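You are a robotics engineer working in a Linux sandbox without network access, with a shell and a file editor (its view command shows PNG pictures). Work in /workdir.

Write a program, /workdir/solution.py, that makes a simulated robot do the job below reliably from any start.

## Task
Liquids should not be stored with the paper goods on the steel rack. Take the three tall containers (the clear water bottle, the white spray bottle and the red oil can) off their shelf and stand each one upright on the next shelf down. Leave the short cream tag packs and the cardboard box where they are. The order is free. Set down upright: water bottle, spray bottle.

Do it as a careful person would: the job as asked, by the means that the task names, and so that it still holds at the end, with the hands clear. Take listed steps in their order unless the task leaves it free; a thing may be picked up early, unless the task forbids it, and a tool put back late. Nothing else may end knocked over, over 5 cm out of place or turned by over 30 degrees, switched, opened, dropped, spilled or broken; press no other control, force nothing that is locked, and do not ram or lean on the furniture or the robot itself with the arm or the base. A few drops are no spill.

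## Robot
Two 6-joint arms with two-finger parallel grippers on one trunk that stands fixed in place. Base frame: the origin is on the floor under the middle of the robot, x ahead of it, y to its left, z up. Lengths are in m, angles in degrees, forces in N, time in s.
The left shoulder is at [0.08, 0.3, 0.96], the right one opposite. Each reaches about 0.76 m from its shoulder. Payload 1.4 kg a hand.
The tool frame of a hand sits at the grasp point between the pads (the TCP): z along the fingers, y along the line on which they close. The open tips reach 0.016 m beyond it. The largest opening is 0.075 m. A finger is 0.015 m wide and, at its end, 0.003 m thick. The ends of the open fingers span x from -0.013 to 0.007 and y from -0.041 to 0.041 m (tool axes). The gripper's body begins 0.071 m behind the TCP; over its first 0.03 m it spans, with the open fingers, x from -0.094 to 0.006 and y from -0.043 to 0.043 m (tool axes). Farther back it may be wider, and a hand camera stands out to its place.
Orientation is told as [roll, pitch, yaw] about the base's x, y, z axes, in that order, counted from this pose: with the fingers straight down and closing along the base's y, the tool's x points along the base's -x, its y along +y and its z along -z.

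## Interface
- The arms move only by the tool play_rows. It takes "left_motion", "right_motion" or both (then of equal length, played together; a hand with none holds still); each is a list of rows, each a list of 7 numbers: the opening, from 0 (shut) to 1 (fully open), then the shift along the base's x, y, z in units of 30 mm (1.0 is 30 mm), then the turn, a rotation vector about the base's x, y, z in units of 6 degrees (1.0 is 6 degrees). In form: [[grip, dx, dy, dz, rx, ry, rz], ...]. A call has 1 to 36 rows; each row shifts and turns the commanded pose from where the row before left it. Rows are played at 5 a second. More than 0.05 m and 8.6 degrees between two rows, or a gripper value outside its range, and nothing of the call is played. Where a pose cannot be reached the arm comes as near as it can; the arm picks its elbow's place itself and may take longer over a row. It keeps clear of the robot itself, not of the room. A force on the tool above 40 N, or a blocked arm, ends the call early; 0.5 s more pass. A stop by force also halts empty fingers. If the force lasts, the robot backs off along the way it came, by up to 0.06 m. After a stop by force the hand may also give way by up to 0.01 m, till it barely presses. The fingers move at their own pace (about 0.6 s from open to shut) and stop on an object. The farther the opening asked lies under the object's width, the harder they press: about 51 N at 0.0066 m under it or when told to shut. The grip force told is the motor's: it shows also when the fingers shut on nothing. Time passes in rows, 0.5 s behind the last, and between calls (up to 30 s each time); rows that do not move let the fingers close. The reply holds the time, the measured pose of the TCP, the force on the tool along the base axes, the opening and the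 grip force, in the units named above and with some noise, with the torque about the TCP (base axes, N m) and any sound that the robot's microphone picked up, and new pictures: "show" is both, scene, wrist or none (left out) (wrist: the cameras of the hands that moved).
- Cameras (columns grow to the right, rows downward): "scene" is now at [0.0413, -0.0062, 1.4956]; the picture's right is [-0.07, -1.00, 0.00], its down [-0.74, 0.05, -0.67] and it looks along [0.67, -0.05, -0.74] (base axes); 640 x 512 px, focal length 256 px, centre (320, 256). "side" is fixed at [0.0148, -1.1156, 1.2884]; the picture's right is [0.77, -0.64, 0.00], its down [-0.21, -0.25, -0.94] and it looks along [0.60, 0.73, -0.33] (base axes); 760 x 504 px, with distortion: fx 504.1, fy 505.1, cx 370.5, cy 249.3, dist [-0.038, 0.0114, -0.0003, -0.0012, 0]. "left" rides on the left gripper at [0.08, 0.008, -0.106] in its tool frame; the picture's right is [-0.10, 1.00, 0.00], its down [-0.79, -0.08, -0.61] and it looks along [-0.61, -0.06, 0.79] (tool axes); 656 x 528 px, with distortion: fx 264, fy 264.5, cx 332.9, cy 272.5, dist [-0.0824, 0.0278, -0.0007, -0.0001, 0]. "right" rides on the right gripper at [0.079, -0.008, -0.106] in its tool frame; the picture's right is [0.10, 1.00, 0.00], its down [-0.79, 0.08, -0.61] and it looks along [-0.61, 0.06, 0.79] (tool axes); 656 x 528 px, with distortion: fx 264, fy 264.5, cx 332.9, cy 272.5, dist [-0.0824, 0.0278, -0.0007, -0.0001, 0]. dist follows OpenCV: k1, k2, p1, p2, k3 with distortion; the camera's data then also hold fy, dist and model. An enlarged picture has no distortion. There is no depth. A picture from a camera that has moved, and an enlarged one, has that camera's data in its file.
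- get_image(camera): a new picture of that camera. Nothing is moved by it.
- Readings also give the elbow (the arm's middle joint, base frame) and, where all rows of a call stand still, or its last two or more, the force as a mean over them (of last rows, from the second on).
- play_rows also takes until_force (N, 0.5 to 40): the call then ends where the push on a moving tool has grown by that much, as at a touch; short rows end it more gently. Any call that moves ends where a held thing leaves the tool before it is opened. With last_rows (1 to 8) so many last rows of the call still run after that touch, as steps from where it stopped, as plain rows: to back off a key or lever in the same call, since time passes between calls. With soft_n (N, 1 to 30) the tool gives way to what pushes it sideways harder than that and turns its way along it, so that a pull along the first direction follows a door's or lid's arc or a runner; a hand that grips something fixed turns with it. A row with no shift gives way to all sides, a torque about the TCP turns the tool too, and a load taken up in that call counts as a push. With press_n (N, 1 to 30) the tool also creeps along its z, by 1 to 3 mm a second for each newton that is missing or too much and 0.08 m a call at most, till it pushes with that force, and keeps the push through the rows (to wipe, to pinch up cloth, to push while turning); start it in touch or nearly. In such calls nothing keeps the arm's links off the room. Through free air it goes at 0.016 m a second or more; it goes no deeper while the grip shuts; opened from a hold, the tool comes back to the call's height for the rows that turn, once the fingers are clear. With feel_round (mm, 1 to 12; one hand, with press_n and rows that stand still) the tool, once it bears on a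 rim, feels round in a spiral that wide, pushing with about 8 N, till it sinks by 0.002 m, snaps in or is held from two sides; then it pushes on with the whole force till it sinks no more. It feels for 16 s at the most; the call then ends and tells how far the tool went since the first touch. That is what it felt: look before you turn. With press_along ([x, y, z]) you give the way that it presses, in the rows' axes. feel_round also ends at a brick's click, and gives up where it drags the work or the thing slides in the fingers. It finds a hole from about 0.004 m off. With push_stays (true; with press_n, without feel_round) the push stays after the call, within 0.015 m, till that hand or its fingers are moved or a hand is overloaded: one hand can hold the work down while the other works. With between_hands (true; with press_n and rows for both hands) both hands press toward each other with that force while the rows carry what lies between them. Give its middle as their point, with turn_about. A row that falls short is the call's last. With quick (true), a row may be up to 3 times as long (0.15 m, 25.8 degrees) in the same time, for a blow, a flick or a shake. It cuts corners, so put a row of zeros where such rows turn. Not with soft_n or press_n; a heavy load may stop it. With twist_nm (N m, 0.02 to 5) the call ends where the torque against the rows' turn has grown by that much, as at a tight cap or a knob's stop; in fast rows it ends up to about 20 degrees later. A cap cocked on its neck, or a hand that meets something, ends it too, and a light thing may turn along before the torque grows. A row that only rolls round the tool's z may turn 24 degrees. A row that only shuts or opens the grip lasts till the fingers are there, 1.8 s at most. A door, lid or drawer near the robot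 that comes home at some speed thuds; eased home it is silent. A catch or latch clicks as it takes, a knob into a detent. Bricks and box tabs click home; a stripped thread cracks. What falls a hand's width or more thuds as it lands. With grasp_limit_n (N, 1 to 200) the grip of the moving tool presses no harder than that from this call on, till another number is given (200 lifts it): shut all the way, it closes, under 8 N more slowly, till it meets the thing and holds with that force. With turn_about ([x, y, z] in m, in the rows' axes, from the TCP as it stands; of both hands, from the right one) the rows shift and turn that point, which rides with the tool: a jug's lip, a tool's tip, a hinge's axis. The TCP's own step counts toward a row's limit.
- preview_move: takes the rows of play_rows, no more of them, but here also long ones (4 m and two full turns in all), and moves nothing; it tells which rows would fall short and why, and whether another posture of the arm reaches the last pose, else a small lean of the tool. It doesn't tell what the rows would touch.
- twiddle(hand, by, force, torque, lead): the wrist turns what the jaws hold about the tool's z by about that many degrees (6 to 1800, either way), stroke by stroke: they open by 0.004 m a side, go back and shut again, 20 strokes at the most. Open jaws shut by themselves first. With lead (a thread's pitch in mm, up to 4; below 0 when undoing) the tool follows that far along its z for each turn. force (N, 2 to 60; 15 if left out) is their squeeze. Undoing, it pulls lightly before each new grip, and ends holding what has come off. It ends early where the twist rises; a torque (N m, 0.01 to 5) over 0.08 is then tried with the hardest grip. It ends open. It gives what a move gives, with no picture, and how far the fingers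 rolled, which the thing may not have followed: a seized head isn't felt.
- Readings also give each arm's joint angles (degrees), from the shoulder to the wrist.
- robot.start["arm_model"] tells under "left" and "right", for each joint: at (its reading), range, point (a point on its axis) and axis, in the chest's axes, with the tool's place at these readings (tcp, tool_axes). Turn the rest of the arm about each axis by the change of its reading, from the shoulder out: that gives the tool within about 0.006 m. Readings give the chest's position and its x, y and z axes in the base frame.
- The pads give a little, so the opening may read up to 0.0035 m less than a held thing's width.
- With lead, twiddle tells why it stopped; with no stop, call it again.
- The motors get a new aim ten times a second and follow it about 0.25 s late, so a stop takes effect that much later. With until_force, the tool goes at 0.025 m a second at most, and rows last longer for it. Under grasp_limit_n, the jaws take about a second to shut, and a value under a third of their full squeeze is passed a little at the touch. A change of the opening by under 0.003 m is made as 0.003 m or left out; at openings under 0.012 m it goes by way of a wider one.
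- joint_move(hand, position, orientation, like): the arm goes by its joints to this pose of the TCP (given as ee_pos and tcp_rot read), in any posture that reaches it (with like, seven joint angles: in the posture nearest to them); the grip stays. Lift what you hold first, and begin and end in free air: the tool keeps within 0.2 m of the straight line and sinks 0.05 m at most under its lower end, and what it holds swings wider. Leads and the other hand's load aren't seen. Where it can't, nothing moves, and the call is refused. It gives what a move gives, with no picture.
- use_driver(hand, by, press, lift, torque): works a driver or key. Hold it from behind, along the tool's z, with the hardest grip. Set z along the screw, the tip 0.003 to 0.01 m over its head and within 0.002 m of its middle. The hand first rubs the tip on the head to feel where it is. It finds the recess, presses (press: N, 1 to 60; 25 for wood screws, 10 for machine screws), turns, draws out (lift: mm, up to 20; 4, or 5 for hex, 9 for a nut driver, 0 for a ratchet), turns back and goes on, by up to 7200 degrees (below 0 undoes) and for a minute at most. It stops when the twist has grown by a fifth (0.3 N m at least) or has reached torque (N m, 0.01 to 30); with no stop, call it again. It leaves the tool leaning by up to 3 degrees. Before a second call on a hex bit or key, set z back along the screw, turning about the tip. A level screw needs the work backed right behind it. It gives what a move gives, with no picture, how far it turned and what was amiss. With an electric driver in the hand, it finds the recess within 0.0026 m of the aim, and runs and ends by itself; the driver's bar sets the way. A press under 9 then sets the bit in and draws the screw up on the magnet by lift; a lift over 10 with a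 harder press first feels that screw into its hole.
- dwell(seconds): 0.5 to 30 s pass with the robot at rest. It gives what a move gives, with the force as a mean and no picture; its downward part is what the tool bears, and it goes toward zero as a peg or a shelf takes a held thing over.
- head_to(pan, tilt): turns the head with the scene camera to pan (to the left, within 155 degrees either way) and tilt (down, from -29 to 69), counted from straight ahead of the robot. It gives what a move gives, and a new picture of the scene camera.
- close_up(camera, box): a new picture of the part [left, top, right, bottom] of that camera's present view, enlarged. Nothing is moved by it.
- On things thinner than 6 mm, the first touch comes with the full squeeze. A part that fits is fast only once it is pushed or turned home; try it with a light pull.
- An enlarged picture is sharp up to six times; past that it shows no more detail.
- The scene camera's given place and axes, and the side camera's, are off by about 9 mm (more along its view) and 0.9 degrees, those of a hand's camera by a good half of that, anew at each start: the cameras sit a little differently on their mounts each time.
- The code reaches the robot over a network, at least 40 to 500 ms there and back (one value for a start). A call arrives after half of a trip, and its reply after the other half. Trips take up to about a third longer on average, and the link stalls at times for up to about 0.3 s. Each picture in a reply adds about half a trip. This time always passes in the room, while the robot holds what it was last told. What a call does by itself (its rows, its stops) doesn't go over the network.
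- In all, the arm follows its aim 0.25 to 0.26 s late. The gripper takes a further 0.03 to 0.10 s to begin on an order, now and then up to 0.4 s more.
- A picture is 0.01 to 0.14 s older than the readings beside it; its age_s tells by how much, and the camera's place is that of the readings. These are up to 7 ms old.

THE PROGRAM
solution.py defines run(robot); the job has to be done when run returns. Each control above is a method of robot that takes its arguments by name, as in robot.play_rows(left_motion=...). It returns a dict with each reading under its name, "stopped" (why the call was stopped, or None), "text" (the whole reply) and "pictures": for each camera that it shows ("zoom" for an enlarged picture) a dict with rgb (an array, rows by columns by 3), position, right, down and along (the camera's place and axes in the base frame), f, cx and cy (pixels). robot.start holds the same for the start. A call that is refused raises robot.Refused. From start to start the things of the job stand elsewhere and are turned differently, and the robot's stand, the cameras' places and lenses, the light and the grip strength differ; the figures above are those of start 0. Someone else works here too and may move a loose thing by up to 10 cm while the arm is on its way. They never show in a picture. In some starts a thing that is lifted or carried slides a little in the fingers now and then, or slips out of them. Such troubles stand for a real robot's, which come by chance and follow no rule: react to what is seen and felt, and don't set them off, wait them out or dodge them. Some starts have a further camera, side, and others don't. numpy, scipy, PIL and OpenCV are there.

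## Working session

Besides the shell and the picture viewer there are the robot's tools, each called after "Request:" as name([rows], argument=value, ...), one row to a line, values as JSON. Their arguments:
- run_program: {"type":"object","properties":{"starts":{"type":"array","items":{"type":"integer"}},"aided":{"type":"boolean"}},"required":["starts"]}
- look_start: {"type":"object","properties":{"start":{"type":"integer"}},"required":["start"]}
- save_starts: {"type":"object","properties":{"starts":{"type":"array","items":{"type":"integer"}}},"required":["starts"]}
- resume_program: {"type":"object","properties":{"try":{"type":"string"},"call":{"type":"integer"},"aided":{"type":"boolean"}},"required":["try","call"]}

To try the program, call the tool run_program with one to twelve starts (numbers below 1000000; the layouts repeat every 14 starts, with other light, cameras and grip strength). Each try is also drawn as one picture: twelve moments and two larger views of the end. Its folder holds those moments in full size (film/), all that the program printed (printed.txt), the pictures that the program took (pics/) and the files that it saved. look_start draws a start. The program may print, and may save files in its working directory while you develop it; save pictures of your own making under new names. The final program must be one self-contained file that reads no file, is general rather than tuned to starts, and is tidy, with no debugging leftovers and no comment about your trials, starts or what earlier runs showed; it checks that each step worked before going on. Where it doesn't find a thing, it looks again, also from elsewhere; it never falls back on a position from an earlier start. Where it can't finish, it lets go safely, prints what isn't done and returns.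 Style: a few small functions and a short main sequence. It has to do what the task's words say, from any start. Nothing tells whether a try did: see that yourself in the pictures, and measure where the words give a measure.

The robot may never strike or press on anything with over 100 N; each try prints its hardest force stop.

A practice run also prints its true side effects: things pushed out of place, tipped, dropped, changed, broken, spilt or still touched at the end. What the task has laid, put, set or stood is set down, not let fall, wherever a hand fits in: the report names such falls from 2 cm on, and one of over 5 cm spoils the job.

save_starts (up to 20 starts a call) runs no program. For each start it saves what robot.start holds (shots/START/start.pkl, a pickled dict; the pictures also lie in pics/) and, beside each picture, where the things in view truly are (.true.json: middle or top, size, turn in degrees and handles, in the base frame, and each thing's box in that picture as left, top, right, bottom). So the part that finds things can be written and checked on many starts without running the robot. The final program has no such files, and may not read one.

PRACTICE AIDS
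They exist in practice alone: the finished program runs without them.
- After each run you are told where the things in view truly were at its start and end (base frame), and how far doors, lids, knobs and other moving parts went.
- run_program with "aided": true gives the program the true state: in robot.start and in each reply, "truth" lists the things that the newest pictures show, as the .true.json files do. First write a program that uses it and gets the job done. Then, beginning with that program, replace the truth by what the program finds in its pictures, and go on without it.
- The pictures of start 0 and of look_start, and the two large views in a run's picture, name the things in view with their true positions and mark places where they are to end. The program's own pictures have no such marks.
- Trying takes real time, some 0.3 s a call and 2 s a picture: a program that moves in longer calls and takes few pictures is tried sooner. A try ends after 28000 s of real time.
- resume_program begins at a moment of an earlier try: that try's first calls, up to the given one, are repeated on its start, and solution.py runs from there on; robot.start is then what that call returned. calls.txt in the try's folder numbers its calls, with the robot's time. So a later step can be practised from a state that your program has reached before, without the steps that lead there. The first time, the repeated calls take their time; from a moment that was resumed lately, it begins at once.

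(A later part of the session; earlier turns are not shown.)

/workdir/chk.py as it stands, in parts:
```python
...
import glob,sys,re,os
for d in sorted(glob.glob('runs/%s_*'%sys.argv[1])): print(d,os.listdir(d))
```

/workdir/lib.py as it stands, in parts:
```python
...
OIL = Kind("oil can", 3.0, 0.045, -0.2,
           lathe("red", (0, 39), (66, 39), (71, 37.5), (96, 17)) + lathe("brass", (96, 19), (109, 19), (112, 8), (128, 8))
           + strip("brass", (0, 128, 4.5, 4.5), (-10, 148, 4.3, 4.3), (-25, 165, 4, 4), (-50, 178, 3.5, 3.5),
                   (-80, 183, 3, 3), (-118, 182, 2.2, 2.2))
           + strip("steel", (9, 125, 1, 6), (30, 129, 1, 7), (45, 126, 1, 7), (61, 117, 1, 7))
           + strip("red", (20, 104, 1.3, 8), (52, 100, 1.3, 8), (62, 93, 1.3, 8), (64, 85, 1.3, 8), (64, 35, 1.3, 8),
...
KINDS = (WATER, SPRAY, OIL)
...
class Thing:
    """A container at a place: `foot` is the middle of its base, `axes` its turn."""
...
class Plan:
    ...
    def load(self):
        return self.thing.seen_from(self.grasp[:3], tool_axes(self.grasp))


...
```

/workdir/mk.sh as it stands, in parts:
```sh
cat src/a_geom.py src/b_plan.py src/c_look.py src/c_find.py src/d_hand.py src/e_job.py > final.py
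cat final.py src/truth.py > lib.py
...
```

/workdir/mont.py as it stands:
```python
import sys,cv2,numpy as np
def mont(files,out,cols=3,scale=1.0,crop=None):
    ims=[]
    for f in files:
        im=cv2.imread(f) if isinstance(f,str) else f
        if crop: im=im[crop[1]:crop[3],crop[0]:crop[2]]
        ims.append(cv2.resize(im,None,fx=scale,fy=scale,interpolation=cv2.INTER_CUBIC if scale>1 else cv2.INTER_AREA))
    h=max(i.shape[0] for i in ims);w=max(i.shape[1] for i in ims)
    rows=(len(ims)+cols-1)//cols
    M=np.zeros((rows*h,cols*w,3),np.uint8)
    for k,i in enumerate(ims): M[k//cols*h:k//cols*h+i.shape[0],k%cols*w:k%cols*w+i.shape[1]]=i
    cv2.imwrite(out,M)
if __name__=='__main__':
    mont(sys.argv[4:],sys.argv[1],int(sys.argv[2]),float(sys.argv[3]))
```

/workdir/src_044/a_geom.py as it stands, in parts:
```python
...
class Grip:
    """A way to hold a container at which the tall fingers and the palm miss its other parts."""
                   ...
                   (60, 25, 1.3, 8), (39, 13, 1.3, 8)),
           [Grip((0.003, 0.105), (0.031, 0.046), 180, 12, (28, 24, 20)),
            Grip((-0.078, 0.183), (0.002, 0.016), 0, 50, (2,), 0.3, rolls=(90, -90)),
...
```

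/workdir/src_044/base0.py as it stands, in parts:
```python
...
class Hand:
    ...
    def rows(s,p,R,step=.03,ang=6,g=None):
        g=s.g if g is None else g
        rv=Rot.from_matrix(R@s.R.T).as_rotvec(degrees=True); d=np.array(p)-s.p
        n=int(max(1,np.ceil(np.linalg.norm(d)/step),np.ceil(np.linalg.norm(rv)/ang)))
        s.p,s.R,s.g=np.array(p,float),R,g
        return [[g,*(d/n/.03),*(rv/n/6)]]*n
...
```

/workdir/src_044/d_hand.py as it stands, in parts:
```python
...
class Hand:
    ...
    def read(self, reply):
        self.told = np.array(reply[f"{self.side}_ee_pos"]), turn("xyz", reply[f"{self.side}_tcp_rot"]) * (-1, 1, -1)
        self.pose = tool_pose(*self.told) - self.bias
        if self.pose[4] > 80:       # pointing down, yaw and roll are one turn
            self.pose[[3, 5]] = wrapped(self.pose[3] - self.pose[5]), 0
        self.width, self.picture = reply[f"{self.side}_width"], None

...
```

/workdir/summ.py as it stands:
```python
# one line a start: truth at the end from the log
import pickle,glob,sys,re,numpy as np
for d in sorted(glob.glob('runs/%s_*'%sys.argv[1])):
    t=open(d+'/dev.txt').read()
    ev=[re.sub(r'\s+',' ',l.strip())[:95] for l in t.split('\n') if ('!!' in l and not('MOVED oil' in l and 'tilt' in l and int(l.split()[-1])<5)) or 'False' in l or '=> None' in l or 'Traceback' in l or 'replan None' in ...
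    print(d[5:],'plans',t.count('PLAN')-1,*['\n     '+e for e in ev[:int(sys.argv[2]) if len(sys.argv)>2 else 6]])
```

```bash
cd /workdir; export OMP_NUM_THREADS=1; python3 - <<'E'
import pickle,glob,numpy as np
from lib import *
np.set_printoptions(precision=0,suppress=True,linewidth=200)
for d in sorted(glob.glob('runs/04[01234]_*')):
    try: L=pickle.load(open(d+'/log.pkl','rb')); F=pickle.load(open(d+'/fits.pkl','rb'))
    except Exception: continue
    out=[]
    for i,f in enumerate(F):
        if f['kind']=='oil can' and f['who'] in('lift_out','stand_up') :
            th=Thing(OIL,f['foot'],f['axes'])
            if f['who']=='lift_out' and F[i-1]['who']=='realign':
                g=Thing(OIL,F[i-1]['foot'],F[i-1]['axes']); p0=F[i-1]['pose']
                w=[e for e in L[F[i-1]['n']:] if f['side']+'_width' in e][0][f['side']+'_width']
                out.append('grip w%.1f %s'%(w*1e3,(p0[:3]-g.foot)@g.axes*1e3))
            out.append('%s w%.1f %s'%(f['who'][:4],f['width']*1e3,(f['pose'][:3]-th.foot)@th.axes*1e3))
    if out and float(out[0].split()[1][1:])>30: print(d[5:],' | '.join(out[:5]))
E
ls runs/045_start222/pics; python3 mont.py m.png 3 0.65 runs/044_start222/pics/022_right.png runs/044_start222/pics/026_right.png $(ls runs/045_start222/pics/*right.png | tail -8 | head -4)
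```

```text
040_start201 stan w38.6 [ -2.  -1. 108.]
040_start205 stan w36.5 [-10.  -1. 110.]
040_start208 stan w38.9 [ -2.  -0. 108.]
040_start209 stan w38.7 [  3.  -0. 115.]
041_start205 grip w38.6 [  1.  -1. 106.] | lift w0.0 [ 2. 10. 94.] | lift w0.0 [ 18. -33. 193.] | stan w0.0 [ 18. -33. 193.] | grip w38.6 [  0.  -1. 106.]
041_start206 grip w39.0 [  3.   0. 105.] | lift w39.0 [  2.   0. 107.] | stan w39.0 [  2.   0. 107.]
041_start209 grip w38.9 [ -0.  -2. 106.] | lift w38.7 [ -1.   0. 109.] | stan w0.0 [ -7.  18. 106.] | stan w0.0 [-20.  -5. 195.]
043_start201 grip w38.2 [ -0.  -0. 107.] | lift w0.0 [  3.  11. 120.] | lift w0.0 [ 39. -22. 178.] | stan w0.0 [ 39. -22. 178.] | grip w38.6 [ -1.   0. 106.]
044_start212 grip w38.2 [ -2.  -0. 109.] | lift w0.0 [ -5.   4. 120.] | lift w0.0 [ 36. -15. 173.] | stan w0.0 [ 36. -15. 173.] | grip w39.2 [  6.   1. 103.]
044_start215 grip w38.8 [  2.   0. 107.] | lift w38.8 [ -1.   1. 109.] | stan w38.8 [ -1.   0. 109.]
044_start219 grip w38.6 [ -1.  -2. 108.] | lift w38.6 [ -3.  -0. 107.] | stan w38.6 [ -2.  -1. 109.]
044_start220 grip w39.1 [  4.  -2. 107.] | lift w39.1 [  0.  -0. 107.] | stan w39.1 [  4.  -0. 107.]
044_start222 grip w39.2 [ -1.   1. 106.] | lift w37.4 [ -8.  -0. 108.] | stan w0.0 [  8.  -3. 111.] | stan w0.0 [ 17.  -1. 110.]
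044_start223 grip w38.9 [ -0.  -3. 106.] | lift w38.9 [  2.   1. 110.] | stan w38.6 [  4.   1. 114.]
035_right.json
035_right.png
036_right.json
036_right.png
037_right.json
037_right.png
039_right.json
039_right.png
040_right.json
040_right.png
041_right.json
041_right.png
042_right.json
042_right.png
044_right.json
044_right.png
045_right.json
045_right.png
```

View /workdir/m.png

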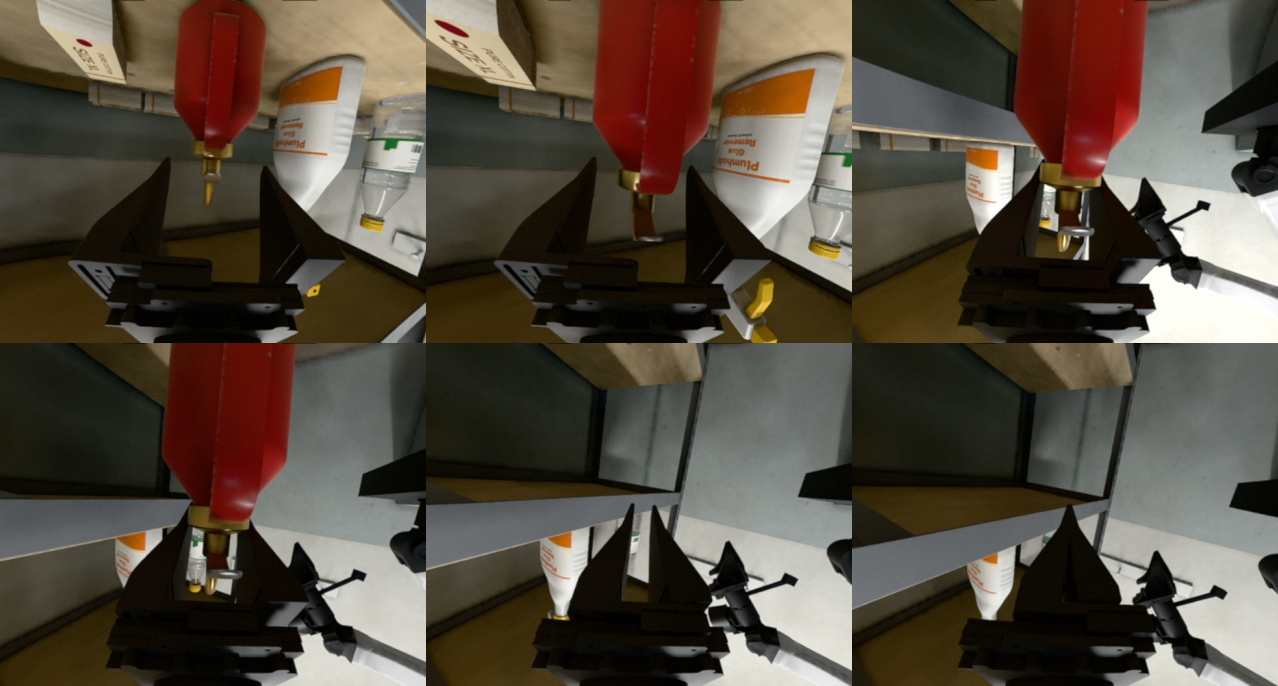

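```bash
cd /workdir; export OMP_NUM_THREADS=1; cat > slides.py <<'E'
# slides.py GLOB: where the TCP lies on each held thing at the grip and at later looks
import pickle,glob,sys,numpy as np
from lib import *
np.set_printoptions(precision=0,suppress=True,linewidth=200)
K={k.name:k for k in KINDS}; rows=[]
for d in sorted(sum((glob.glob('runs/%s_*'%r) for r in sys.argv[1:]),[])):
    try: L=pickle.load(open(d+'/log.pkl','rb')); F=pickle.load(open(d+'/fits.pkl','rb'))
    except Exception: continue
    cur=None
    for i,f in enumerate(F):
        if f['who']=='realign': cur=None; continue
        if f['who']=='let_go': continue
        if i+1<len(F) and F[i+1]['n']==f['n'] and F[i+1]['who']==f['who'] and F[i+1]['score']>f['score']: continue
        if F[i-1]['n']==f['n'] and F[i-1]['score']>=f['score']: continue
        if cur is None:
            g=[x for x in F[:i] if x['who']=='realign'][-1]
            w=[e for e in L[g['n']:] if f['side']+'_width' in e][0][f['side']+'_width']
            p0=(g['pose'][:3]-g['foot'])@g['axes']*1e3
            cur=[f['kind'][:5],'%3.0f'%p0[2],d[5:].replace('start',''),'w%.1f'%(w*1e3)]; rows.append(cur)
        p=(f['pose'][:3]-f['foot'])@f['axes']*1e3
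        cur.append('| w%.1f %s'%(f['width']*1e3,'dz %.0f dr %.0f'%(p[2]-p0[2],np.hypot(*(p-p0)[:2])) if f['width']>.002 else 'OUT'))
for r in sorted(rows,key=lambda r:(r[0],int(r[1])>150,r[2])): print(*r[:8])
E
python3 slides.py 040 041 043 044
```

```text
oil c 107 040_201 w38.6 | w38.6 dz 1 dr 2 | w38.6 dz 1 dr 3 | w38.6 dz 1 dr 3
oil c 106 040_205 w38.6 | w37.9 dz 2 dr 5 | w37.9 dz 2 dr 5 | w36.5 dz 4 dr 11
oil c 104 040_206 w39.3 | w8.6 dz 56 dr 3 | w8.6 dz 56 dr 3 | w8.6 dz 56 dr 3
oil c 107 040_206 w39.0 | w38.7 dz 1 dr 1 | w38.7 dz 1 dr 1 | w38.7 dz 1 dr 1
oil c 107 040_208 w38.9 | w38.9 dz 1 dr 3 | w38.9 dz 1 dr 2
oil c 107 040_209 w38.9 | w0.0 OUT
oil c 103 040_209 w39.0 | w39.0 dz 1 dr 2 | w39.0 dz 1 dr 2 | w38.7 dz 13 dr 1
oil c 106 041_205 w38.6 | w0.0 OUT
oil c 106 041_205 w38.6 | w37.7 dz 3 dr 6 | w37.7 dz 3 dr 7
oil c 105 041_206 w39.0 | w39.0 dz 3 dr 2 | w39.0 dz 2 dr 1
oil c 106 041_209 w38.9 | w38.7 dz 3 dr 2 | w0.0 OUT
oil c 107 043_201 w38.2 | w0.0 OUT
oil c 106 043_201 w38.6 | w37.8 dz 2 dr 2 | w37.8 dz 2 dr 5
oil c 109 044_212 w38.2 | w0.0 OUT
oil c 103 044_212 w39.2 | w39.2 dz 1 dr 4 | w39.2 dz 1 dr 4
oil c 107 044_215 w38.8 | w38.8 dz 2 dr 2 | w38.8 dz 2 dr 3
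oil c 108 044_219 w38.6 | w38.6 dz -0 dr 3 | w38.6 dz 1 dr 1
oil c 107 044_220 w39.1 | w39.1 dz -0 dr 4 | w39.1 dz -0 dr 2
oil c 106 044_222 w39.2 | w37.4 dz 3 dr 8 | w0.0 OUT
oil c 106 044_223 w38.9 | w38.9 dz 5 dr 5 | w38.6 dz 8 dr 5
oil c 184 040_200 w8.9 | w8.1 dz -2 dr 6 | w8.1 dz -2 dr 5
oil c 183 040_202 w9.2 | w8.4 dz -1 dr 4 | w7.6 dz 0 dr 6
oil c 183 040_203 w8.4 | w8.4 dz -3 dr 1 | w8.4 dz -2 dr 4
oil c 185 040_204 w8.8 | w8.8 dz -3 dr 5 | w8.8 dz -3 dr 3
oil c 184 040_207 w8.5 | w8.5 dz -2 dr 6 | w8.5 dz -2 dr 6 | w8.5 dz -2 dr 4
oil c 186 040_210 w8.4 | w8.4 dz -4 dr 1 | w8.4 dz -3 dr 1 | w7.1 dz -3 dr 14
oil c 185 040_211 w8.4 | w8.4 dz -3 dr 3 | w8.4 dz -2 dr 3 | w8.4 dz -1 dr 4
oil c 185 041_200 w8.9 | w7.4 dz -1 dr 8 | w6.7 dz -1 dr 12
oil c 181 041_203 w8.4 | w6.9 dz 1 dr 9 | w6.9 dz 1 dr 9
oil c 185 041_210 w8.6 | w8.6 dz -5 dr 1 | w8.6 dz -5 dr 2
oil c 181 043_202 w8.9 | w6.2 dz 3 dr 26 | w6.2 dz 3 dr 26 | w6.2 dz 2 dr 27 | w6.2 dz 1 dr 31
oil c 185 043_204 w9.0 | w9.0 dz -3 dr 3 | w9.0 dz -3 dr 2
oil c 183 044_213 w9.2 | w9.2 dz -2 dr 5 | w9.2 dz -2 dr 4
oil c 184 044_214 w8.7 | w8.7 dz -2 dr 1 | w8.7 dz -3 dr 0
oil c 181 044_216 w8.3 | w8.3 dz 1 dr 3 | w8.3 dz 1 dr 4
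oil c 181 044_217 w9.3 | w7.7 dz 3 dr 8 | w6.8 dz 1 dr 19
oil c 183 044_218 w8.3 | w8.3 dz -0 dr 1 | w7.2 dz 1 dr 8
oil c 183 044_221 w8.4 | w8.4 dz -0 dr 3 | w8.4 dz 0 dr 3
spray  83 040_208 w55.8 | w55.8 dz -1 dr 1 | w55.8 dz -1 dr 1 | w55.8 dz -0 dr 0
spray  86 043_201 w56.9 | w56.9 dz 0 dr 1 | w55.4 dz 12 dr 2
spray 191 040_200 w30.3 | w30.3 dz -1 dr 1 | w30.3 dz -1 dr 1 | w29.6 dz 1 dr 3
spray 191 040_201 w30.0 | w29.3 dz 6 dr 1 | w29.3 dz 6 dr 1 | w28.9 dz 3 dr 3
spray 188 040_202 w30.2 | w29.4 dz 8 dr 4 | w29.4 dz 8 dr 4 | w29.4 dz 8 dr 3
spray 188 040_203 w30.0 | w29.7 dz 2 dr 2 | w29.7 dz 2 dr 0
spray 187 040_204 w30.5 | w30.5 dz 0 dr 1 | w30.5 dz 0 dr 1 | w30.5 dz 0 dr 1
spray 191 040_205 w30.7 | w32.3 dz 17 dr 6 | w32.3 dz 16 dr 7 | w32.3 dz 16 dr 6
spray 189 040_205 w30.0 | w29.1 dz 10 dr 2 | w29.0 dz 8 dr 2
spray 189 040_206 w29.9 | w29.4 dz 10 dr 1 | w29.4 dz 10 dr 1 | w29.4 dz 9 dr 2
spray 191 040_207 w29.5 | w29.5 dz 1 dr 2 | w29.5 dz 1 dr 2 | w29.5 dz 2 dr 2
spray 191 040_208 w29.9 | w29.9 dz 14 dr 11 | w29.9 dz 14 dr 12 | w29.9 dz 1 dr 2 | w29.9 dz 1 dr 1
spray 191 040_209 w30.2 | w29.6 dz 3 dr 6 | w29.6 dz 4 dr 5
spray 190 040_210 w30.0 | w30.0 dz 1 dr 2 | w30.0 dz 1 dr 2 | w29.4 dz 5 dr 2
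spray 190 040_211 w29.8 | w29.8 dz -2 dr 4 | w29.8 dz -2 dr 4 | w29.8 dz -2 dr 3
spray 190 041_200 w30.3 | w32.2 dz 16 dr 4 | w32.2 dz 13 dr 6 | w32.2 dz 14 dr 7
spray 189 041_203 w29.7 | w29.1 dz 6 dr 2 | w29.1 dz 6 dr 1
spray 191 041_205 w30.5 | w30.4 dz -1 dr 3 | w30.4 dz -1 dr 2
spray 190 041_206 w29.9 | w29.9 dz 0 dr 2 | w28.6 dz 10 dr 1
spray 191 041_209 w30.2 | w30.2 dz -2 dr 3 | w29.5 dz 3 dr 5
spray 189 041_210 w30.0 | w0.0 OUT | w0.0 OUT
spray 189 041_210 w30.2 | w30.2 dz -0 dr 1 | w29.6 dz 4 dr 1
spray 190 043_201 w30.0 | w29.3 dz 5 dr 2 | w54.2 dz 85 dr 31
spray 190 043_202 w30.2 | w32.7 dz 20 dr 8 | w32.7 dz 18 dr 10 | w32.7 dz 17 dr 10 | w32.4 dz 21 dr 11
spray 186 043_204 w30.7 | w30.7 dz 1 dr 1 | w30.5 dz 1 dr 1
spray 192 044_212 w32.0 | w34.6 dz 18 dr 4 | w34.6 dz 18 dr 5 | w34.6 dz 18 dr 5 | w34.6 dz 18 dr 3
spray 192 044_213 w30.1 | w30.1 dz -3 dr 1 | w30.1 dz -1 dr 2
spray 186 044_214 w30.1 | w30.1 dz -0 dr 1 | w30.1 dz 0 dr 1
spray 189 044_215 w30.2 | w30.2 dz -1 dr 3 | w30.2 dz -0 dr 2
spray 190 044_216 w29.8 | w29.8 dz -2 dr 2 | w29.8 dz 0 dr 0
spray 190 044_217 w29.8 | w29.8 dz -0 dr 2 | w29.1 dz 4 dr 1
spray 185 044_218 w32.4 | w32.1 dz 1 dr 1 | w30.8 dz 2 dr 1
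spray 188 044_219 w29.9 | w29.9 dz 1 dr 2 | w29.9 dz 1 dr 2
spray 190 044_220 w29.9 | w29.9 dz -0 dr 3 | w29.9 dz -0 dr 1
spray 191 044_221 w29.7 | w29.7 dz 1 dr 3 | w29.7 dz 1 dr 2
spray 190 044_222 w30.0 | w30.0 dz -2 dr 0 | w29.2 dz 6 dr 1
spray 188 044_223 w30.0 | w29.7 dz -0 dr 3 | w29.7 dz 5 dr 5
water 104 040_200 w58.1 | w28.1 dz 75 dr 7 | w28.1 dz 75 dr 8 | w28.1 dz 75 dr 7
water 105 040_200 w59.2 | w30.7 dz 93 dr 17 | w30.7 dz 94 dr 16 | w30.7 dz 95 dr 15
water 117 040_200 w58.8 | w58.1 dz 2 dr 3 | w58.1 dz 2 dr 2 | w57.7 dz 2 dr 2
water 104 040_201 w58.9 | w58.9 dz -0 dr 3 | w58.9 dz -1 dr 3 | w58.9 dz -0 dr 3
water 105 040_202 w58.6 | w58.3 dz 2 dr 2 | w58.1 dz -1 dr 4
water 104 040_203 w57.6 | w0.0 OUT
water 115 040_203 w58.8 | w58.8 dz 0 dr 5 | w58.8 dz 0 dr 5 | w58.8 dz 0 dr 4
water 105 040_204 w58.9 | w58.9 dz -1 dr 1 | w58.9 dz -1 dr 1 | w58.9 dz -1 dr 3
water 104 040_205 w58.5 | w58.5 dz -1 dr 4 | w58.5 dz -3 dr 3 | w58.0 dz -2 dr 5
water 106 040_206 w58.2 | w58.0 dz 1 dr 4 | w58.0 dz 1 dr 4 | w58.0 dz 1 dr 3
water 118 040_207 w58.0 | w58.0 dz -1 dr 5 | w58.0 dz -1 dr 5 | w58.0 dz -1 dr 4
water 104 040_208 w57.4 | w57.4 dz 2 dr 8 | w57.4 dz 1 dr 8 | w57.4 dz 0 dr 3
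water 118 040_209 w59.2 | w59.2 dz -1 dr 3 | w59.2 dz -1 dr 3 | w58.1 dz 1 dr 2
water 104 040_210 w57.8 | w57.8 dz 13 dr 2 | w57.8 dz 13 dr 2
water 119 040_210 w57.8 | w58.0 dz -0 dr 3 | w58.0 dz 1 dr 2
water 105 040_211 w59.1 | w59.1 dz 0 dr 5 | w59.3 dz 0 dr 5
water 104 041_200 w58.8 | w58.1 dz 1 dr 4 | w58.1 dz 1 dr 3
water 105 041_203 w57.6 | w57.6 dz 3 dr 6 | w57.6 dz 4 dr 5
water 104 041_205 w58.7 | w58.7 dz -1 dr 4 | w57.5 dz 13 dr 4
water 106 041_206 w58.0 | w57.7 dz 1 dr 5 | w57.7 dz 1 dr 4
water 118 041_209 w59.0 | w59.0 dz -0 dr 3 | w58.2 dz -1 dr 4
water 103 041_210 w58.0 | w58.0 dz -2 dr 2 | w58.0 dz -0 dr 6
water 104 043_201 w58.9 | w58.1 dz -0 dr 3 | w58.1 dz -0 dr 3
water 105 043_202 w58.1 | w57.8 dz 3 dr 5 | w74.8 dz 68 dr 14
water 119 043_202 w59.1 | w58.6 dz 1 dr 4 | w58.1 dz 0 dr 1
water 105 043_204 w59.1 | w59.1 dz -2 dr 2 | w75.0 dz 80 dr 44
water 106 044_212 w58.0 | w58.0 dz -1 dr 3 | w58.0 dz 0 dr 3
water 104 044_213 w58.0 | w58.0 dz 1 dr 6 | w58.0 dz 0 dr 4
water 106 044_214 w58.3 | w58.3 dz -0 dr 5 | w58.3 dz 1 dr 4
water 105 044_215 w59.2 | w59.2 dz -1 dr 6 | w59.2 dz -1 dr 4
water 105 044_216 w58.6 | w58.6 dz -1 dr 5 | w58.6 dz -1 dr 3
water 103 044_217 w57.7 | w57.7 dz -1 dr 1 | w57.3 dz 4 dr 2
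water 106 044_218 w58.7 | w58.7 dz -2 dr 4 | w58.3 dz -2 dr 5
water 104 044_219 w58.0 | w58.0 dz -1 dr 5 | w58.0 dz -0 dr 5
water 103 044_220 w58.7 | w58.7 dz 1 dr 10 | w58.7 dz -0 dr 6
water 118 044_221 w58.1 | w57.8 dz -1 dr 6 | w57.8 dz -2 dr 4
water 105 044_222 w57.7 | w0.0 OUT | w0.0 OUT
water 119 044_222 w58.5 | w29.2 dz 63 dr 2 | w29.2 dz 63 dr 2
water 105 044_222 w57.7 | w57.7 dz 1 dr 6 | w57.3 dz 5 dr 4
water 107 044_223 w57.8 | w57.8 dz -2 dr 4 | w57.8 dz 2 dr 4
```

```bash
cd /workdir; export OMP_NUM_THREADS=1; python3 - <<'E'
s=open('src/a_geom.py').read()
s=s.replace("[Grip((0.003, 0.105), (0.031, 0.046), 180, 12, (28, 24, 20)),","[Grip((-0.012, 0.143), (0.004, 0.02), 180, 20, (16, 22, 10)),")
open('src/a_geom.py','w').write(s)
E
sh mk.sh; cat t2.py; timeout 550 python3 t2.py 0 2 5 9 10 12 13 | cut -c1-200
```

```text
# offline planner over layouts and reading errors:  t2.py SEED STARTS..
from lib import *
import json,time,sys
np.set_printoptions(linewidth=250,precision=3,suppress=True)
class Dummy(Hand):
    def __init__(s,side,bias): s.side,s.bias=side,bias
def biases(rng):
    t=rng.normal()
    return np.array([.012*t,0,-.022*t,0,3.5*t,0])+rng.normal(size=6)*(.010,.006,.007,2.5,1,2.5)
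def job(front,mid,things,cl,B,show):
    F=surroundings(front,mid,cl); worst=0
    for _ in range(3):
        t0=time.time()
        rooms={s:Room(Dummy(s,B[s]),front,F,tuple(things)) for s in SIDE}
        p=best_plan(rooms,[t for t in things if t.is_up],[])
        if p is None: return 'NONE '+str([(t.kind.name,t.foot[:2],round(t.yaw)) for t in things if t.is_up])+str({s:(B[s]*[1e3,1e3,1e3,1,1,1]).round() for s in B})
        room=rooms[p.side]; o=room.without(p.thing.kind); held=p.load
        P=resample(p.way[2:-2],.008); cc=o.clearance(P,held); end=p.way[-1]
        ft=P[:,:3]+tool_axes(P)@held.foot; ov=ft[:,0]>front
        hu=(ft[ov&(ft[:,2]>.9),2]-UPPER).max(); hl=(ft[ov&(ft[:,2]<.9),2]-LOWER); ed=ft[(abs(ft[:,0]-front+.02)<.04)&(ft[:,2]<.9),2].min()-LOWER
        things=list(o.things)+[held.moved(end[:3],tool_axes(end))]
        show.append('%s%s%d o%.0f %.1f g%.0f s%.0f %.2f %.2f h%.0f/%.0f-%.0f'%(p.thing.kind.name[0].upper(),p.side[0],p.thing.kind.grips.index(p.grip),wrapped(p.grasp[3]-p.thing.yaw-180)*(p.thing.kind is SPRAY),p.cost,1000*cc.min(),room.hand.arm(P).spare(held).min(),*things[-1].foot[:2],hu*1e3,ed*1e3,hl.max()*1e3))
    return ''
if __name__=='__main__':
  seed=int(sys.argv[1])
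  for st in map(int,sys.argv[2:]):
    front,mid,things,cl=from_truth(json.load(open(f'shots/{st}/pics/000_scene.true.json'))['things'])
    rng=np.random.default_rng(seed*100+st); B={s:biases(rng)*(seed>0) for s in SIDE}; show=[]; t0=time.time()
    r=job(front,mid,things,cl,B,show)
    print('%2d'%st,'pitch %2.0f %2.0f'%(B['left'][4],B['right'][4]),' | '.join('%-44s'%x for x in show),r,'%.0fs'%(time.time()-t0),flush=True)
 2 pitch  0  0 Wl0 o-0 1.9 g28 s9 0.62 0.30 h42/40-42       | Or0 o0 1.6 g28 s13 0.59 -0.15 h38/40-40      | Sr0 o0 3.4 g28 s9 0.59 0.00 h38/42-46         21s
 5 pitch -0 -0 Or0 o0 2.2 g26 s11 0.59 -0.21 h40/34-40      | Sl0 o0 4.1 g25 s8 0.66 -0.06 h40/45-46       | Wl0 o0 1.9 g28 s9 0.62 0.30 h38/40-42         21s
 9 pitch -0  0 Wl0 o-0 1.4 g28 s9 0.62 0.30 h36/40-40       | Or0 o0 1.5 g28 s10 0.62 -0.15 h38/36-40      | Sr4 o-180 2.7 g28 s9 0.59 0.03 h38/38-40      20s
10 pitch -0  0 Or0 o0 2.2 g26 s11 0.59 -0.18 h39/34-40      | Wl0 o0 1.6 g28 s10 0.62 0.30 h39/40-40       | Sl4 o-180 4.9 g23 s9 0.59 0.03 h42/42-46      20s
12 pitch -0 -0 Wl0 o0 1.4 g28 s9 0.62 0.30 h37/39-40        | Or0 o-0 2.2 g26 s10 0.59 -0.18 h41/34-40     | Sr4 o-180 2.8 g28 s9 0.59 0.12 h42/40-40      21s
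13 pitch  0 -0 Or0 o-0 1.6 g28 s11 0.59 -0.15 h38/40-40     | Sl2 o79 4.5 g28 s10 0.59 0.03 h38/40-45      | Wl0 o0 1.9 g28 s9 0.62 0.24 h38/36-40         17s
```

Request:
run_program(starts=[222,209,205,201,212,206], aided=true)

```text
start 222: the program ran to its end; ended at 416 s after 186 calls; force stops 0; side effects: none; picture: runs/046_start222/film.png
truly, at the start (base frame, m): water bottle middle [0.548, 0.212, 1.054], turned 163.0 degrees; fourth rack shelf top [0.715, -0.1, 0.524], turned -90.0 degrees; spray bottle middle [0.577, 0.041, 1.083], turned 10.0 degrees; oil can middle [0.603, -0.083, 1.041], turned -158.0 degrees; small tag pack middle [0.624, 0.315, 0.966], turned -3.0 degrees; small tag pack middle [0.624, 0.4, 0.966], turned -4.0 degrees; extra large tag pack middle [0.624, -0.195, 0.966], turned 3.0 degrees; lid middle [0.548, 0.212, 1.158], turned 163.0 degrees; packing carton middle [0.677, -0.482, 1.008], turned -90.0 degrees; hand brush middle [0.59, -0.4, 0.563], turned -90.0 degrees
truly, at the end (base frame, m): water bottle middle [0.622, 0.262, 0.63], turned 128.0 degrees; fourth rack shelf top [0.715, -0.1, 0.524], turned -90.0 degrees; spray bottle middle [0.583, -0.005, 0.659], turned 101.0 degrees; oil can middle [0.64, -0.179, 0.617], turned 176.0 degrees; small tag pack middle [0.624, 0.315, 0.966], turned -3.0 degrees; small tag pack middle [0.624, 0.4, 0.966], turned -4.0 degrees; extra large tag pack middle [0.624, -0.195, 0.966], turned 3.0 degrees; packing carton middle [0.677, -0.482, 1.008], turned -90.0 degrees; lid middle [0.622, 0.262, 0.734], turned 128.0 degrees
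truly, parts that move: spray bottle trigger turns from 0 (shut) to 20 (open) degrees: -0 at the start, -0 to -0 on the way, -0 at the end; cardboard box left flap turns from -90 (shut) to 60 (open) degrees: 7 at the start, 7 to 7 on the way, 7 at the end
water bottle: stands on the lower shelf
spray bottle: stands on the lower shelf
oil can: stands on the lower shelf

start 209: the program ran to its end; ended at 304 s after 131 calls; force stops 0; side effects: none; picture: runs/046_start209/film.png
truly, at the start (base frame, m): water bottle middle [0.694, 0.124, 1.054], turned 90.0 degrees; fourth rack shelf top [0.715, -0.15, 0.524], turned -90.0 degrees; spray bottle middle [0.595, 0.061, 1.083], turned 77.0 degrees; oil can middle [0.712, -0.122, 1.041], turned -154.0 degrees; small tag pack middle [0.63, 0.265, 0.966], turned -3.0 degrees; small tag pack middle [0.63, 0.35, 0.966], turned -4.0 degrees; extra large tag pack middle [0.63, -0.245, 0.966], turned 3.0 degrees
truly, at the end (base frame, m): water bottle middle [0.681, 0.285, 0.63], turned 91.0 degrees; fourth rack shelf top [0.715, -0.15, 0.524], turned -90.0 degrees; spray bottle middle [0.615, -0.007, 0.659], turned 91.0 degrees; oil can middle [0.607, -0.122, 0.617], turned -119.0 degrees; small tag pack middle [0.63, 0.35, 0.966], turned -4.0 degrees; small tag pack middle [0.63, 0.265, 0.966], turned -3.0 degrees; extra large tag pack middle [0.63, -0.245, 0.966], turned 3.0 degrees; packing carton middle [0.677, -0.532, 1.008], turned -90.0 degrees; masking tape middle [0.576, 0.342, 1.384], turned -76.0 degrees
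truly, parts that move: spray bottle trigger turns from 0 (shut) to 20 (open) degrees: -0 at the start, -0 to -0 on the way, -0 at the end; cardboard box left flap turns from -90 (shut) to 60 (open) degrees: 7 at the start, 7 to 7 on the way, 7 at the end
water bottle: stands on the lower shelf
spray bottle: stands on the lower shelf
oil can: stands on the lower shelf

start 205: the program ran to its end; ended at 288 s after 164 calls; force stops 0; side effects: none; picture: runs/046_start205/film.png
truly, at the start (base frame, m): water bottle middle [0.544, 0.154, 1.054], turned -172.0 degrees; fourth rack shelf top [0.715, -0.2, 0.524], turned -90.0 degrees; spray bottle middle [0.647, 0.029, 1.083], turned 33.0 degrees; oil can middle [0.631, -0.161, 1.041], turned -178.0 degrees; small tag pack middle [0.58, 0.341, 0.966], turned -4.0 degrees; extra large tag pack middle [0.58, -0.254, 0.966], turned 3.0 degrees; small tag pack middle [0.58, 0.256, 0.966], turned -3.0 degrees; lid middle [0.544, 0.154, 1.158], turned -172.0 degrees
truly, at the end (base frame, m): water bottle middle [0.608, 0.123, 0.63], turned -167.0 degrees; fourth rack shelf top [0.715, -0.2, 0.524], turned -90.0 degrees; spray bottle middle [0.655, -0.01, 0.659], turned 86.0 degrees; oil can middle [0.657, -0.134, 0.617], turned -135.0 degrees; small tag pack middle [0.58, 0.341, 0.966], turned -4.0 degrees; small tag pack middle [0.58, 0.256, 0.966], turned -3.0 degrees; extra large tag pack middle [0.58, -0.254, 0.966], turned 3.0 degrees
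truly, parts that move: spray bottle trigger turns from 0 (shut) to 20 (open) degrees: -0 at the start, -0 to -0 on the way, -0 at the end; cardboard box left flap turns from -90 (shut) to 60 (open) degrees: 7 at the start, 7 to 7 on the way, 7 at the end
water bottle: stands on the lower shelf
spray bottle: stands on the lower shelf
oil can: stands on the lower shelf

start 201: the program ran to its end; ended at 249 s after 122 calls; force stops 0; side effects: none; picture: runs/046_start201/film.png
truly, at the start (base frame, m): water bottle middle [0.669, 0.084, 1.054], turned 123.0 degrees; fourth rack shelf top [0.715, -0.15, 0.524], turned -90.0 degrees; spray bottle middle [0.602, -0.02, 1.083], turned 164.0 degrees; oil can middle [0.584, -0.129, 1.041], turned -179.0 degrees; small tag pack middle [0.58, 0.308, 0.966], turned -4.0 degrees; extra large tag pack middle [0.58, -0.287, 0.966], turned 3.0 degrees; small tag pack middle [0.58, 0.223, 0.966], turned -3.0 degrees
truly, at the end (base frame, m): water bottle middle [0.584, 0.298, 0.63], turned 172.0 degrees; fourth rack shelf top [0.715, -0.15, 0.524], turned -90.0 degrees; spray bottle middle [0.617, 0.096, 0.659], turned -166.0 degrees; oil can middle [0.644, -0.117, 0.617], turned -180.0 degrees; extra large tag pack middle [0.58, -0.287, 0.966], turned 3.0 degrees; small tag pack middle [0.58, 0.308, 0.966], turned -4.0 degrees; small tag pack middle [0.58, 0.223, 0.966], turned -3.0 degrees; lid middle [0.584, 0.298, 0.734], turned 172.0 degrees; packing carton middle [0.677, -0.532, 1.008], turned -90.0 degrees; masking tape middle [0.576, 0.342, 1.384], turned -76.0 degrees
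truly, parts that move: spray bottle trigger turns from 0 (shut) to 20 (open) degrees: -0 at the start, -0 to -0 on the way, -0 at the end; cardboard box left flap turns from -90 (shut) to 60 (open) degrees: 7 at the start, 7 to 7 on the way, 7 at the end
water bottle: stands on the lower shelf
spray bottle: stands on the lower shelf
oil can: stands on the lower shelf

start 212: the program ran to its end; ended at 300 s after 158 calls; force stops 0; side effects: none; picture: runs/046_start212/film.png
truly, at the start (base frame, m): water bottle middle [0.632, 0.206, 1.054], turned -140.0 degrees; fourth rack shelf top [0.715, -0.15, 0.524], turned -90.0 degrees; spray bottle middle [0.589, 0.057, 1.083], turned -128.0 degrees; oil can middle [0.657, -0.07, 1.041], turned -178.0 degrees; small tag pack middle [0.58, 0.317, 0.966], turned -3.0 degrees; small tag pack middle [0.58, 0.402, 0.966], turned -4.0 degrees; extra large tag pack middle [0.58, -0.193, 0.966], turned 3.0 degrees; lid middle [0.632, 0.206, 1.158], turned -140.0 degrees
truly, at the end (base frame, m): water bottle middle [0.698, 0.309, 0.63], turned -139.0 degrees; fourth rack shelf top [0.715, -0.15, 0.524], turned -90.0 degrees; spray bottle middle [0.612, 0.099, 0.659], turned -96.0 degrees; oil can middle [0.627, -0.149, 0.617], turned -119.0 degrees; small tag pack middle [0.58, 0.317, 0.966], turned -3.0 degrees; small tag pack middle [0.58, 0.402, 0.966], turned -4.0 degrees; extra large tag pack middle [0.58, -0.193, 0.966], turned 3.0 degrees; packing carton middle [0.677, -0.532, 1.008], turned -90.0 degrees; masking tape middle [0.576, 0.342, 1.384], turned -76.0 degrees
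truly, parts that move: spray bottle trigger turns from 0 (shut) to 20 (open) degrees: -0 at the start, -0 to -0 on the way, -0 at the end; cardboard box left flap turns from -90 (shut) to 60 (open) degrees: 7 at the start, 7 to 7 on the way, 7 at the end
water bottle: stands on the lower shelf
spray bottle: stands on the lower shelf
oil can: stands on the lower shelf

start 206: the program ran to its end; ended at 253 s after 122 calls; force stops 0; side effects: none; picture: runs/046_start206/film.png
truly, at the start (base frame, m): water bottle middle [0.686, 0.326, 1.054], turned 38.0 degrees; fourth rack shelf top [0.715, -0.1, 0.524], turned -90.0 degrees; spray bottle middle [0.622, 0.148, 1.083], turned 3.0 degrees; oil can middle [0.576, 0.021, 1.041], turned 171.0 degrees; small tag pack middle [0.58, 0.391, 0.966], turned -3.0 degrees; small tag pack middle [0.58, 0.476, 0.966], turned -4.0 degrees; extra large tag pack middle [0.58, -0.119, 0.966], turned 3.0 degrees; spray bottle trigger middle [0.585, 0.146, 1.173], turned to -0.0 degrees (shut 0.0, open 20.0); packing carton middle [0.677, -0.482, 1.008], turned -90.0 degrees; hand brush middle [0.59, -0.4, 0.563], turned -90.0 degrees
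truly, at the end (base frame, m): water bottle middle [0.648, 0.263, 0.63], turned -10.0 degrees; fourth rack shelf top [0.715, -0.1, 0.524], turned -90.0 degrees; spray bottle middle [0.621, -0.023, 0.659], turned 21.0 degrees; oil can middle [0.636, -0.157, 0.617], turned 164.0 degrees; small tag pack middle [0.58, 0.391, 0.966], turned -3.0 degrees; small tag pack middle [0.58, 0.476, 0.966], turned -4.0 degrees; extra large tag pack middle [0.58, -0.119, 0.966], turned 3.0 degrees; packing carton middle [0.677, -0.482, 1.008], turned -90.0 degrees
truly, parts that move: spray bottle trigger turns from 0 (shut) to 20 (open) degrees: -0 at the start, -0 to -0 on the way, -0 at the end; cardboard box left flap turns from -90 (shut) to 60 (open) degrees: 7 at the start, 7 to 7 on the way, 7 at the end
water bottle: stands on the lower shelf
spray bottle: stands on the lower shelf
oil can: stands on the lower shelf
```

```bash
cd /workdir; export OMP_NUM_THREADS=1; python3 summ.py 046 10; python3 slides.py 046; for s in 222 209 206; do grep -A14 "PLAN oil" runs/046_start$s/dev.txt | cut -c1-150; done
```

```text
046_start201 plans 3
046_start205 plans 4 
     !! 24 stopped in row 8 (left hand): the held thing left the tool; the commanded p 
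     lift_out False w40.9 foot [0.565 0.158 0.95 ] 
     => None
046_start206 plans 3
046_start209 plans 3 
     lift_out False w32.5 foot [0.389 0.057 0.969] 
     stand_up False w32.5 [ 2 -1 -13 -0 2 -3] 
     lift_out False w7.7 foot [ 0.407 -0.131 0.987] 
     stand_up False w7.7 [ 5 2 -7 -0 1 0]
046_start212 plans 4 
     !! 24 stopped in row 10 (left hand): the held thing left the tool; the commanded 
     lift_out False w29.5 foot [0.623 0.205 0.949] 
     => None
046_start222 plans 5 
     !! 24 stopped in row 10 (left hand): the held thing left the tool; the commanded 
     lift_out False w26.6 foot [0.552 0.227 0.953] 
     => None 
     !! 63 stopped in row 13 (right hand): the held thing left the tool; the commanded 
     lift_out False w0.0 foot [ 0.462 -0.081 1.026] 
     stand_up False w0.0 [ 0 0 0 0 0 0] 
     => None
oil c 146 046_201 w8.2 | w8.2 dz 3 dr 2 | w7.8 dz 7 dr 3
oil c 142 046_205 w8.1 | w8.1 dz 3 dr 1 | w8.1 dz 2 dr 3
oil c 146 046_206 w8.1 | w8.1 dz 0 dr 4 | w8.1 dz 3 dr 5
oil c 145 046_209 w8.1 | w7.7 dz 3 dr 12 | w7.7 dz 3 dr 12 | w7.7 dz 2 dr 11 | w7.7 dz 2 dr 9
oil c 147 046_212 w8.3 | w8.3 dz -0 dr 0 | w7.9 dz 2 dr 7
oil c 143 046_222 w8.1 | w0.0 OUT | w0.0 OUT
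oil c 143 046_222 w8.1 | w8.1 dz 4 dr 3 | w8.1 dz 6 dr 3
spray 189 046_201 w30.4 | w30.4 dz -1 dr 3 | w30.4 dz -1 dr 2
spray 191 046_205 w30.9 | w30.8 dz -1 dr 3 | w30.8 dz -0 dr 2
spray 190 046_206 w29.9 | w29.1 dz 7 dr 2 | w29.1 dz 10 dr 2
spray 190 046_209 w30.2 | w32.5 dz 14 dr 7 | w32.5 dz 12 dr 9 | w33.7 dz 22 dr 8 | w33.5 dz 21 dr 9
spray 191 046_212 w30.2 | w30.2 dz 0 dr 1 | w30.2 dz -0 dr 1
spray 189 046_222 w30.3 | w30.3 dz -2 dr 2 | w30.0 dz 1 dr 2
water 104 046_201 w59.3 | w59.3 dz -0 dr 5 | w58.5 dz -0 dr 1
water 105 046_205 w58.2 | w40.9 dz 58 dr 8 | w40.9 dz 58 dr 8
water 105 046_205 w57.5 | w57.5 dz 1 dr 10 | w57.4 dz 12 dr 7 | w57.4 dz 12 dr 7
water 106 046_206 w58.2 | w58.2 dz -0 dr 6 | w58.2 dz -1 dr 5
water 114 046_209 w58.9 | w59.0 dz 2 dr 3 | w58.9 dz -1 dr 4
water 106 046_212 w58.0 | w29.5 dz 88 dr 25
water 119 046_212 w58.0 | w57.6 dz 2 dr 5 | w57.6 dz 2 dr 4
water 105 046_222 w57.7 | w26.6 dz 94 dr 30 | w26.6 dz 93 dr 30
water 118 046_222 w58.5 | w58.5 dz 0 dr 2 | w58.5 dz 0 dr 4
PLAN oil can right (-0.012, 0.143) [ 0.59  -0.083  1.091 22.374 16.     0.   ] cost 2.3 end [  0.602  -0.153 -15.     16.   ] 8.4s
  still 49 spray bottle in view 1.00 sc 0.79 [  0   0   0]
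  still 50 water bottle in view 1.00 sc 0.73 [ -0   0   0]
  still 51 oil can      in view 0.82 sc 0.76 [  0  -0  -0]
   51 realign  sc 0.76 d [  9  -6  -7  -1   2   1] lean 2 err [ -3  -4  -4  -1   1   0] w75.1 T [  4  -2  -7] y1 t0
   54 realign  sc 0.70 d [ -0  -2  -0  -0   2   1] lean 2 err [ -1   2   1   1  -0   0] w75.1 T [ -7   0  -0] y1 t0
   57 realign  sc 0.69 d [ -5  -0  -0   0  -1   1] lean 1 err [  2   1   4   0  -1  -0] w75.1 T [ -4   5  -1] y1 t0
   60 realign  sc 0.69 d [ -1   1  -0   0  -1   1] lean 1 err [  0   0  -0   0   0  -0] w75.1 T [  1   7  -0] y1 t0
  close_in True [  1  -0  -0   0   0  -0] bias [  5  -7  -4   1   3  -1]
  replan 2.1 [  0.602  -0.154   0.707 -15.     16.169]
   !! 63 stopped in row 13 (right hand): the held thing left the tool; the commanded
   65 lift_out sc 0.54 d [ -2   2  10   4  -0   1] lean 4 err [  0   0   0   0   0   0] w0.0 T [-66  -6  78] y11 t0
   65 lift_out sc 0.45 d [ 73 -46 -55   6   5  -9] lean 3 err [  0   0   0   0   0   0] w0.0 T [ -1  15   3] y1 t0
  lift_out False w0.0 foot [ 0.462 -0.081  1.026]
   65 stand_up sc 0.56 d [ -0  -0  -0   0  -0   0] lean 4 err [  0   0   0   0   0   0] w0.0 T [-66  -6  78] y11 t0
--
PLAN oil can right (-0.012, 0.143) [ 0.536 -0.062  1.091 37.064 16.     0.   ] cost 6.0 end [  0.602  -0.182 -15.     16.   ] 4.9s
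  still 151 oil can      in view 0.93 sc 0.78 [ -0  -0  -0]
  151 realign  sc 0.73 d [ 10   1   3   0  -0  -1] lean 0 err [ -4  -4  -7  -1   1   1] w75.1 T [  7  12   3] y0 t0
  154 realign  sc 0.68 d [ -3  -0  -2  -0   1  -1] lean 1 err [ -1   1   2   1  -0  -1] w75.1 T [ -5  -0  -2] y0 t0
  157 realign  sc 0.65 d [ -5   0  -0  -1  -2  -0] lean 2 err [  1  -1   0   0  -0   0] w75.1 T [ -1   2  -0] y1 t0
  close_in True [  5   2  -0   0  -0   0] bias [  5  -4  -4  -1   3  -1]
  replan 5.6 [ 0.607 -0.181  0.707  0.    15.78 ]
  162 lift_out sc 0.65 d [  2  -2  -0   1  -0  -3] lean 4 err [  5   3  -3  -1   0   1] w8.1 T [ -2  11  -1] y2 t2
  165 stand_up sc 0.72 d [  0   0  -3   0  -5  -1] lean 6 err [  6   5  10  -0  -1   0] w8.1 T [  8   5  -3] y0 t5
  172 let_go   sc 0.73 d [ 14   3  -2  -1   5  -4] lean 1 err [ -0   2  -2  -0   0   0] w74.7 T [  0   5  -0] y1 t0
  175 let_go   sc 0.73 d [  0   1   2  -0  -0   0] lean 2 err [ -0  -1  -4   0   1  -1] w74.7 T [  1   5   1] y1 t0
  178 let_go   sc 0.78 d [  1  -0   2  -0  -0  -0] lean 2 err [  0  -0   1  -0   0  -0] w74.7 T [  4   5   3] y1 t0
  => [ 0.619 -0.172  0.524]
  look 187 0.5 water bottle 0.61 [0.624 0.269] -2 T [  2   7   0] y0 t0
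  look 187 0.5 spray bottle 0.64 [0.581 0.003] 92 T [ -1   4   0] y-9 t0
PLAN oil can right (-0.012, 0.143) [ 0.701 -0.133  1.091 16.494 10.     0.   ] cost 1.6 end [ 0.628 -0.17  45.    10.   ] 6.9s
  still 54 water bottle in view 1.00 sc 0.73 [ -0  -0   0]
  still 55 oil can      in view 0.76 sc 0.82 [  0  -0  -0]
   55 realign  sc 0.68 d [ 14   6  -8  -3   3   0] lean 4 err [ -2  -3  -2  -0   0   0] w75.0 T [  7  -6  -8] y1 t0
   58 realign  sc 0.70 d [ -6  -0   0  -1  -0   0] lean 1 err [  1   2   5   1  -1   0] w75.0 T [ -4 -11   0] y1 t0
   61 realign  sc 0.64 d [ -3  -0  -0  -1  -0  -1] lean 1 err [  0   0   2  -0   0  -0] w75.0 T [ -1  -8  -0] y-0 t0
  close_in True [  2   1   2  -0   0  -0] bias [  3   6  -4  -0   2  -3]
  replan 1.4 [ 0.63  -0.168  0.709 45.    10.187]
   66 lift_out sc 0.53 d [ -8   3  -0  -1  -1  -3] lean 3 err [  5   2  -7  -0   1   0] w7.7 T [  6  -6   2] y7 t3
   66 lift_out sc 0.73 d [ 11  -1   8  -0  10 -11] lean 8 err [  5   2  -7  -0   1   0] w7.7 T [  2 -14   2] y-1 t3
  lift_out False w7.7 foot [ 0.407 -0.131  0.987]
   66 stand_up sc 0.74 d [  0  -0  -0   0   0  -0] lean 9 err [  5   2  -7  -0   1   0] w7.7 T [  2 -14   3] y-1 t3
  stand_up False w7.7 [  5   2  -7  -0   1   0]
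  replan 2.1 [ 0.601 -0.128  0.709 60.     8.55 ]
   69 lift_out sc 0.72 d [ -1  -1   0   1  -1   0] lean 1 err [  2   1  -4  -0   1  -1] w7.7 T [  8   1  -1] y-1 t6
PLAN oil can right (-0.012, 0.143) [ 0.567  0.027  1.091 -4.438 16.     0.   ] cost 2.3 end [  0.606  -0.154 -15.     16.   ] 6.9s
  still 13 water bottle in view 1.00 sc 0.77 [  0  -0   0]
  still 14 spray bottle in view 0.42 sc 0.69 [  1   0  -0]
  still 15 oil can      in view 0.15 sc 0.74 [ -1  -0  -0]
   15 realign  sc 0.70 d [  5   0   1   1   3   3] lean 3 err [ -1  -4   0   0  -0   0] w74.9 T [  1   7   1] y2 t0
   18 realign  sc 0.68 d [ -1  -4   0   0   0   1] lean 0 err [ -2   1   0  -0  -0  -0] w74.9 T [  2   2   0] y0 t0
   21 realign  sc 0.73 d [ -1  -1  -0   0  -1  -1] lean 1 err [ -0   2   3   0  -1   0] w74.9 T [  4   4  -0] y-1 t0
  close_in True [  1   3   3   0  -1   0] bias [  1  -7   4   3   2   1]
  replan 2.1 [  0.607  -0.152   0.71  -15.     15.48 ]
   !! 22 MOVED oil can [0.576, 0.021, 1.041] [0.577, 0.025, 1.041] 171.0 175.0 tilt 0
   26 lift_out sc 0.78 d [ -1   3  -1   1  -1   5] lean 1 err [  5   2  -8   0   1   0] w8.1 T [ -2   8   5] y-0 t3
   29 stand_up sc 0.72 d [ -0   1  -4  -0  -4   1] lean 5 err [  8   5   9   1  -1   0] w8.1 T [ 10   4  -4] y0 t4
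   36 let_go   sc 0.75 d [ 10   1  -1   0   3  -2] lean 1 err [  3   2   0   1   0  -0] w74.9 T [  4   7  -2] y0 t0
   39 let_go   sc 0.75 d [ -1   1   2   0  -0   0] lean 1 err [ -4  -5 -14  -1   1  -1] w74.9 T [  4   9  -0] y0 t0
   42 let_go   sc 0.77 d [  2   1  -0  -0   0  -1] lean 1 err [  1  -0   1   0   0  -0] w74.9 T [  6   9  -0] y-1 t0
```

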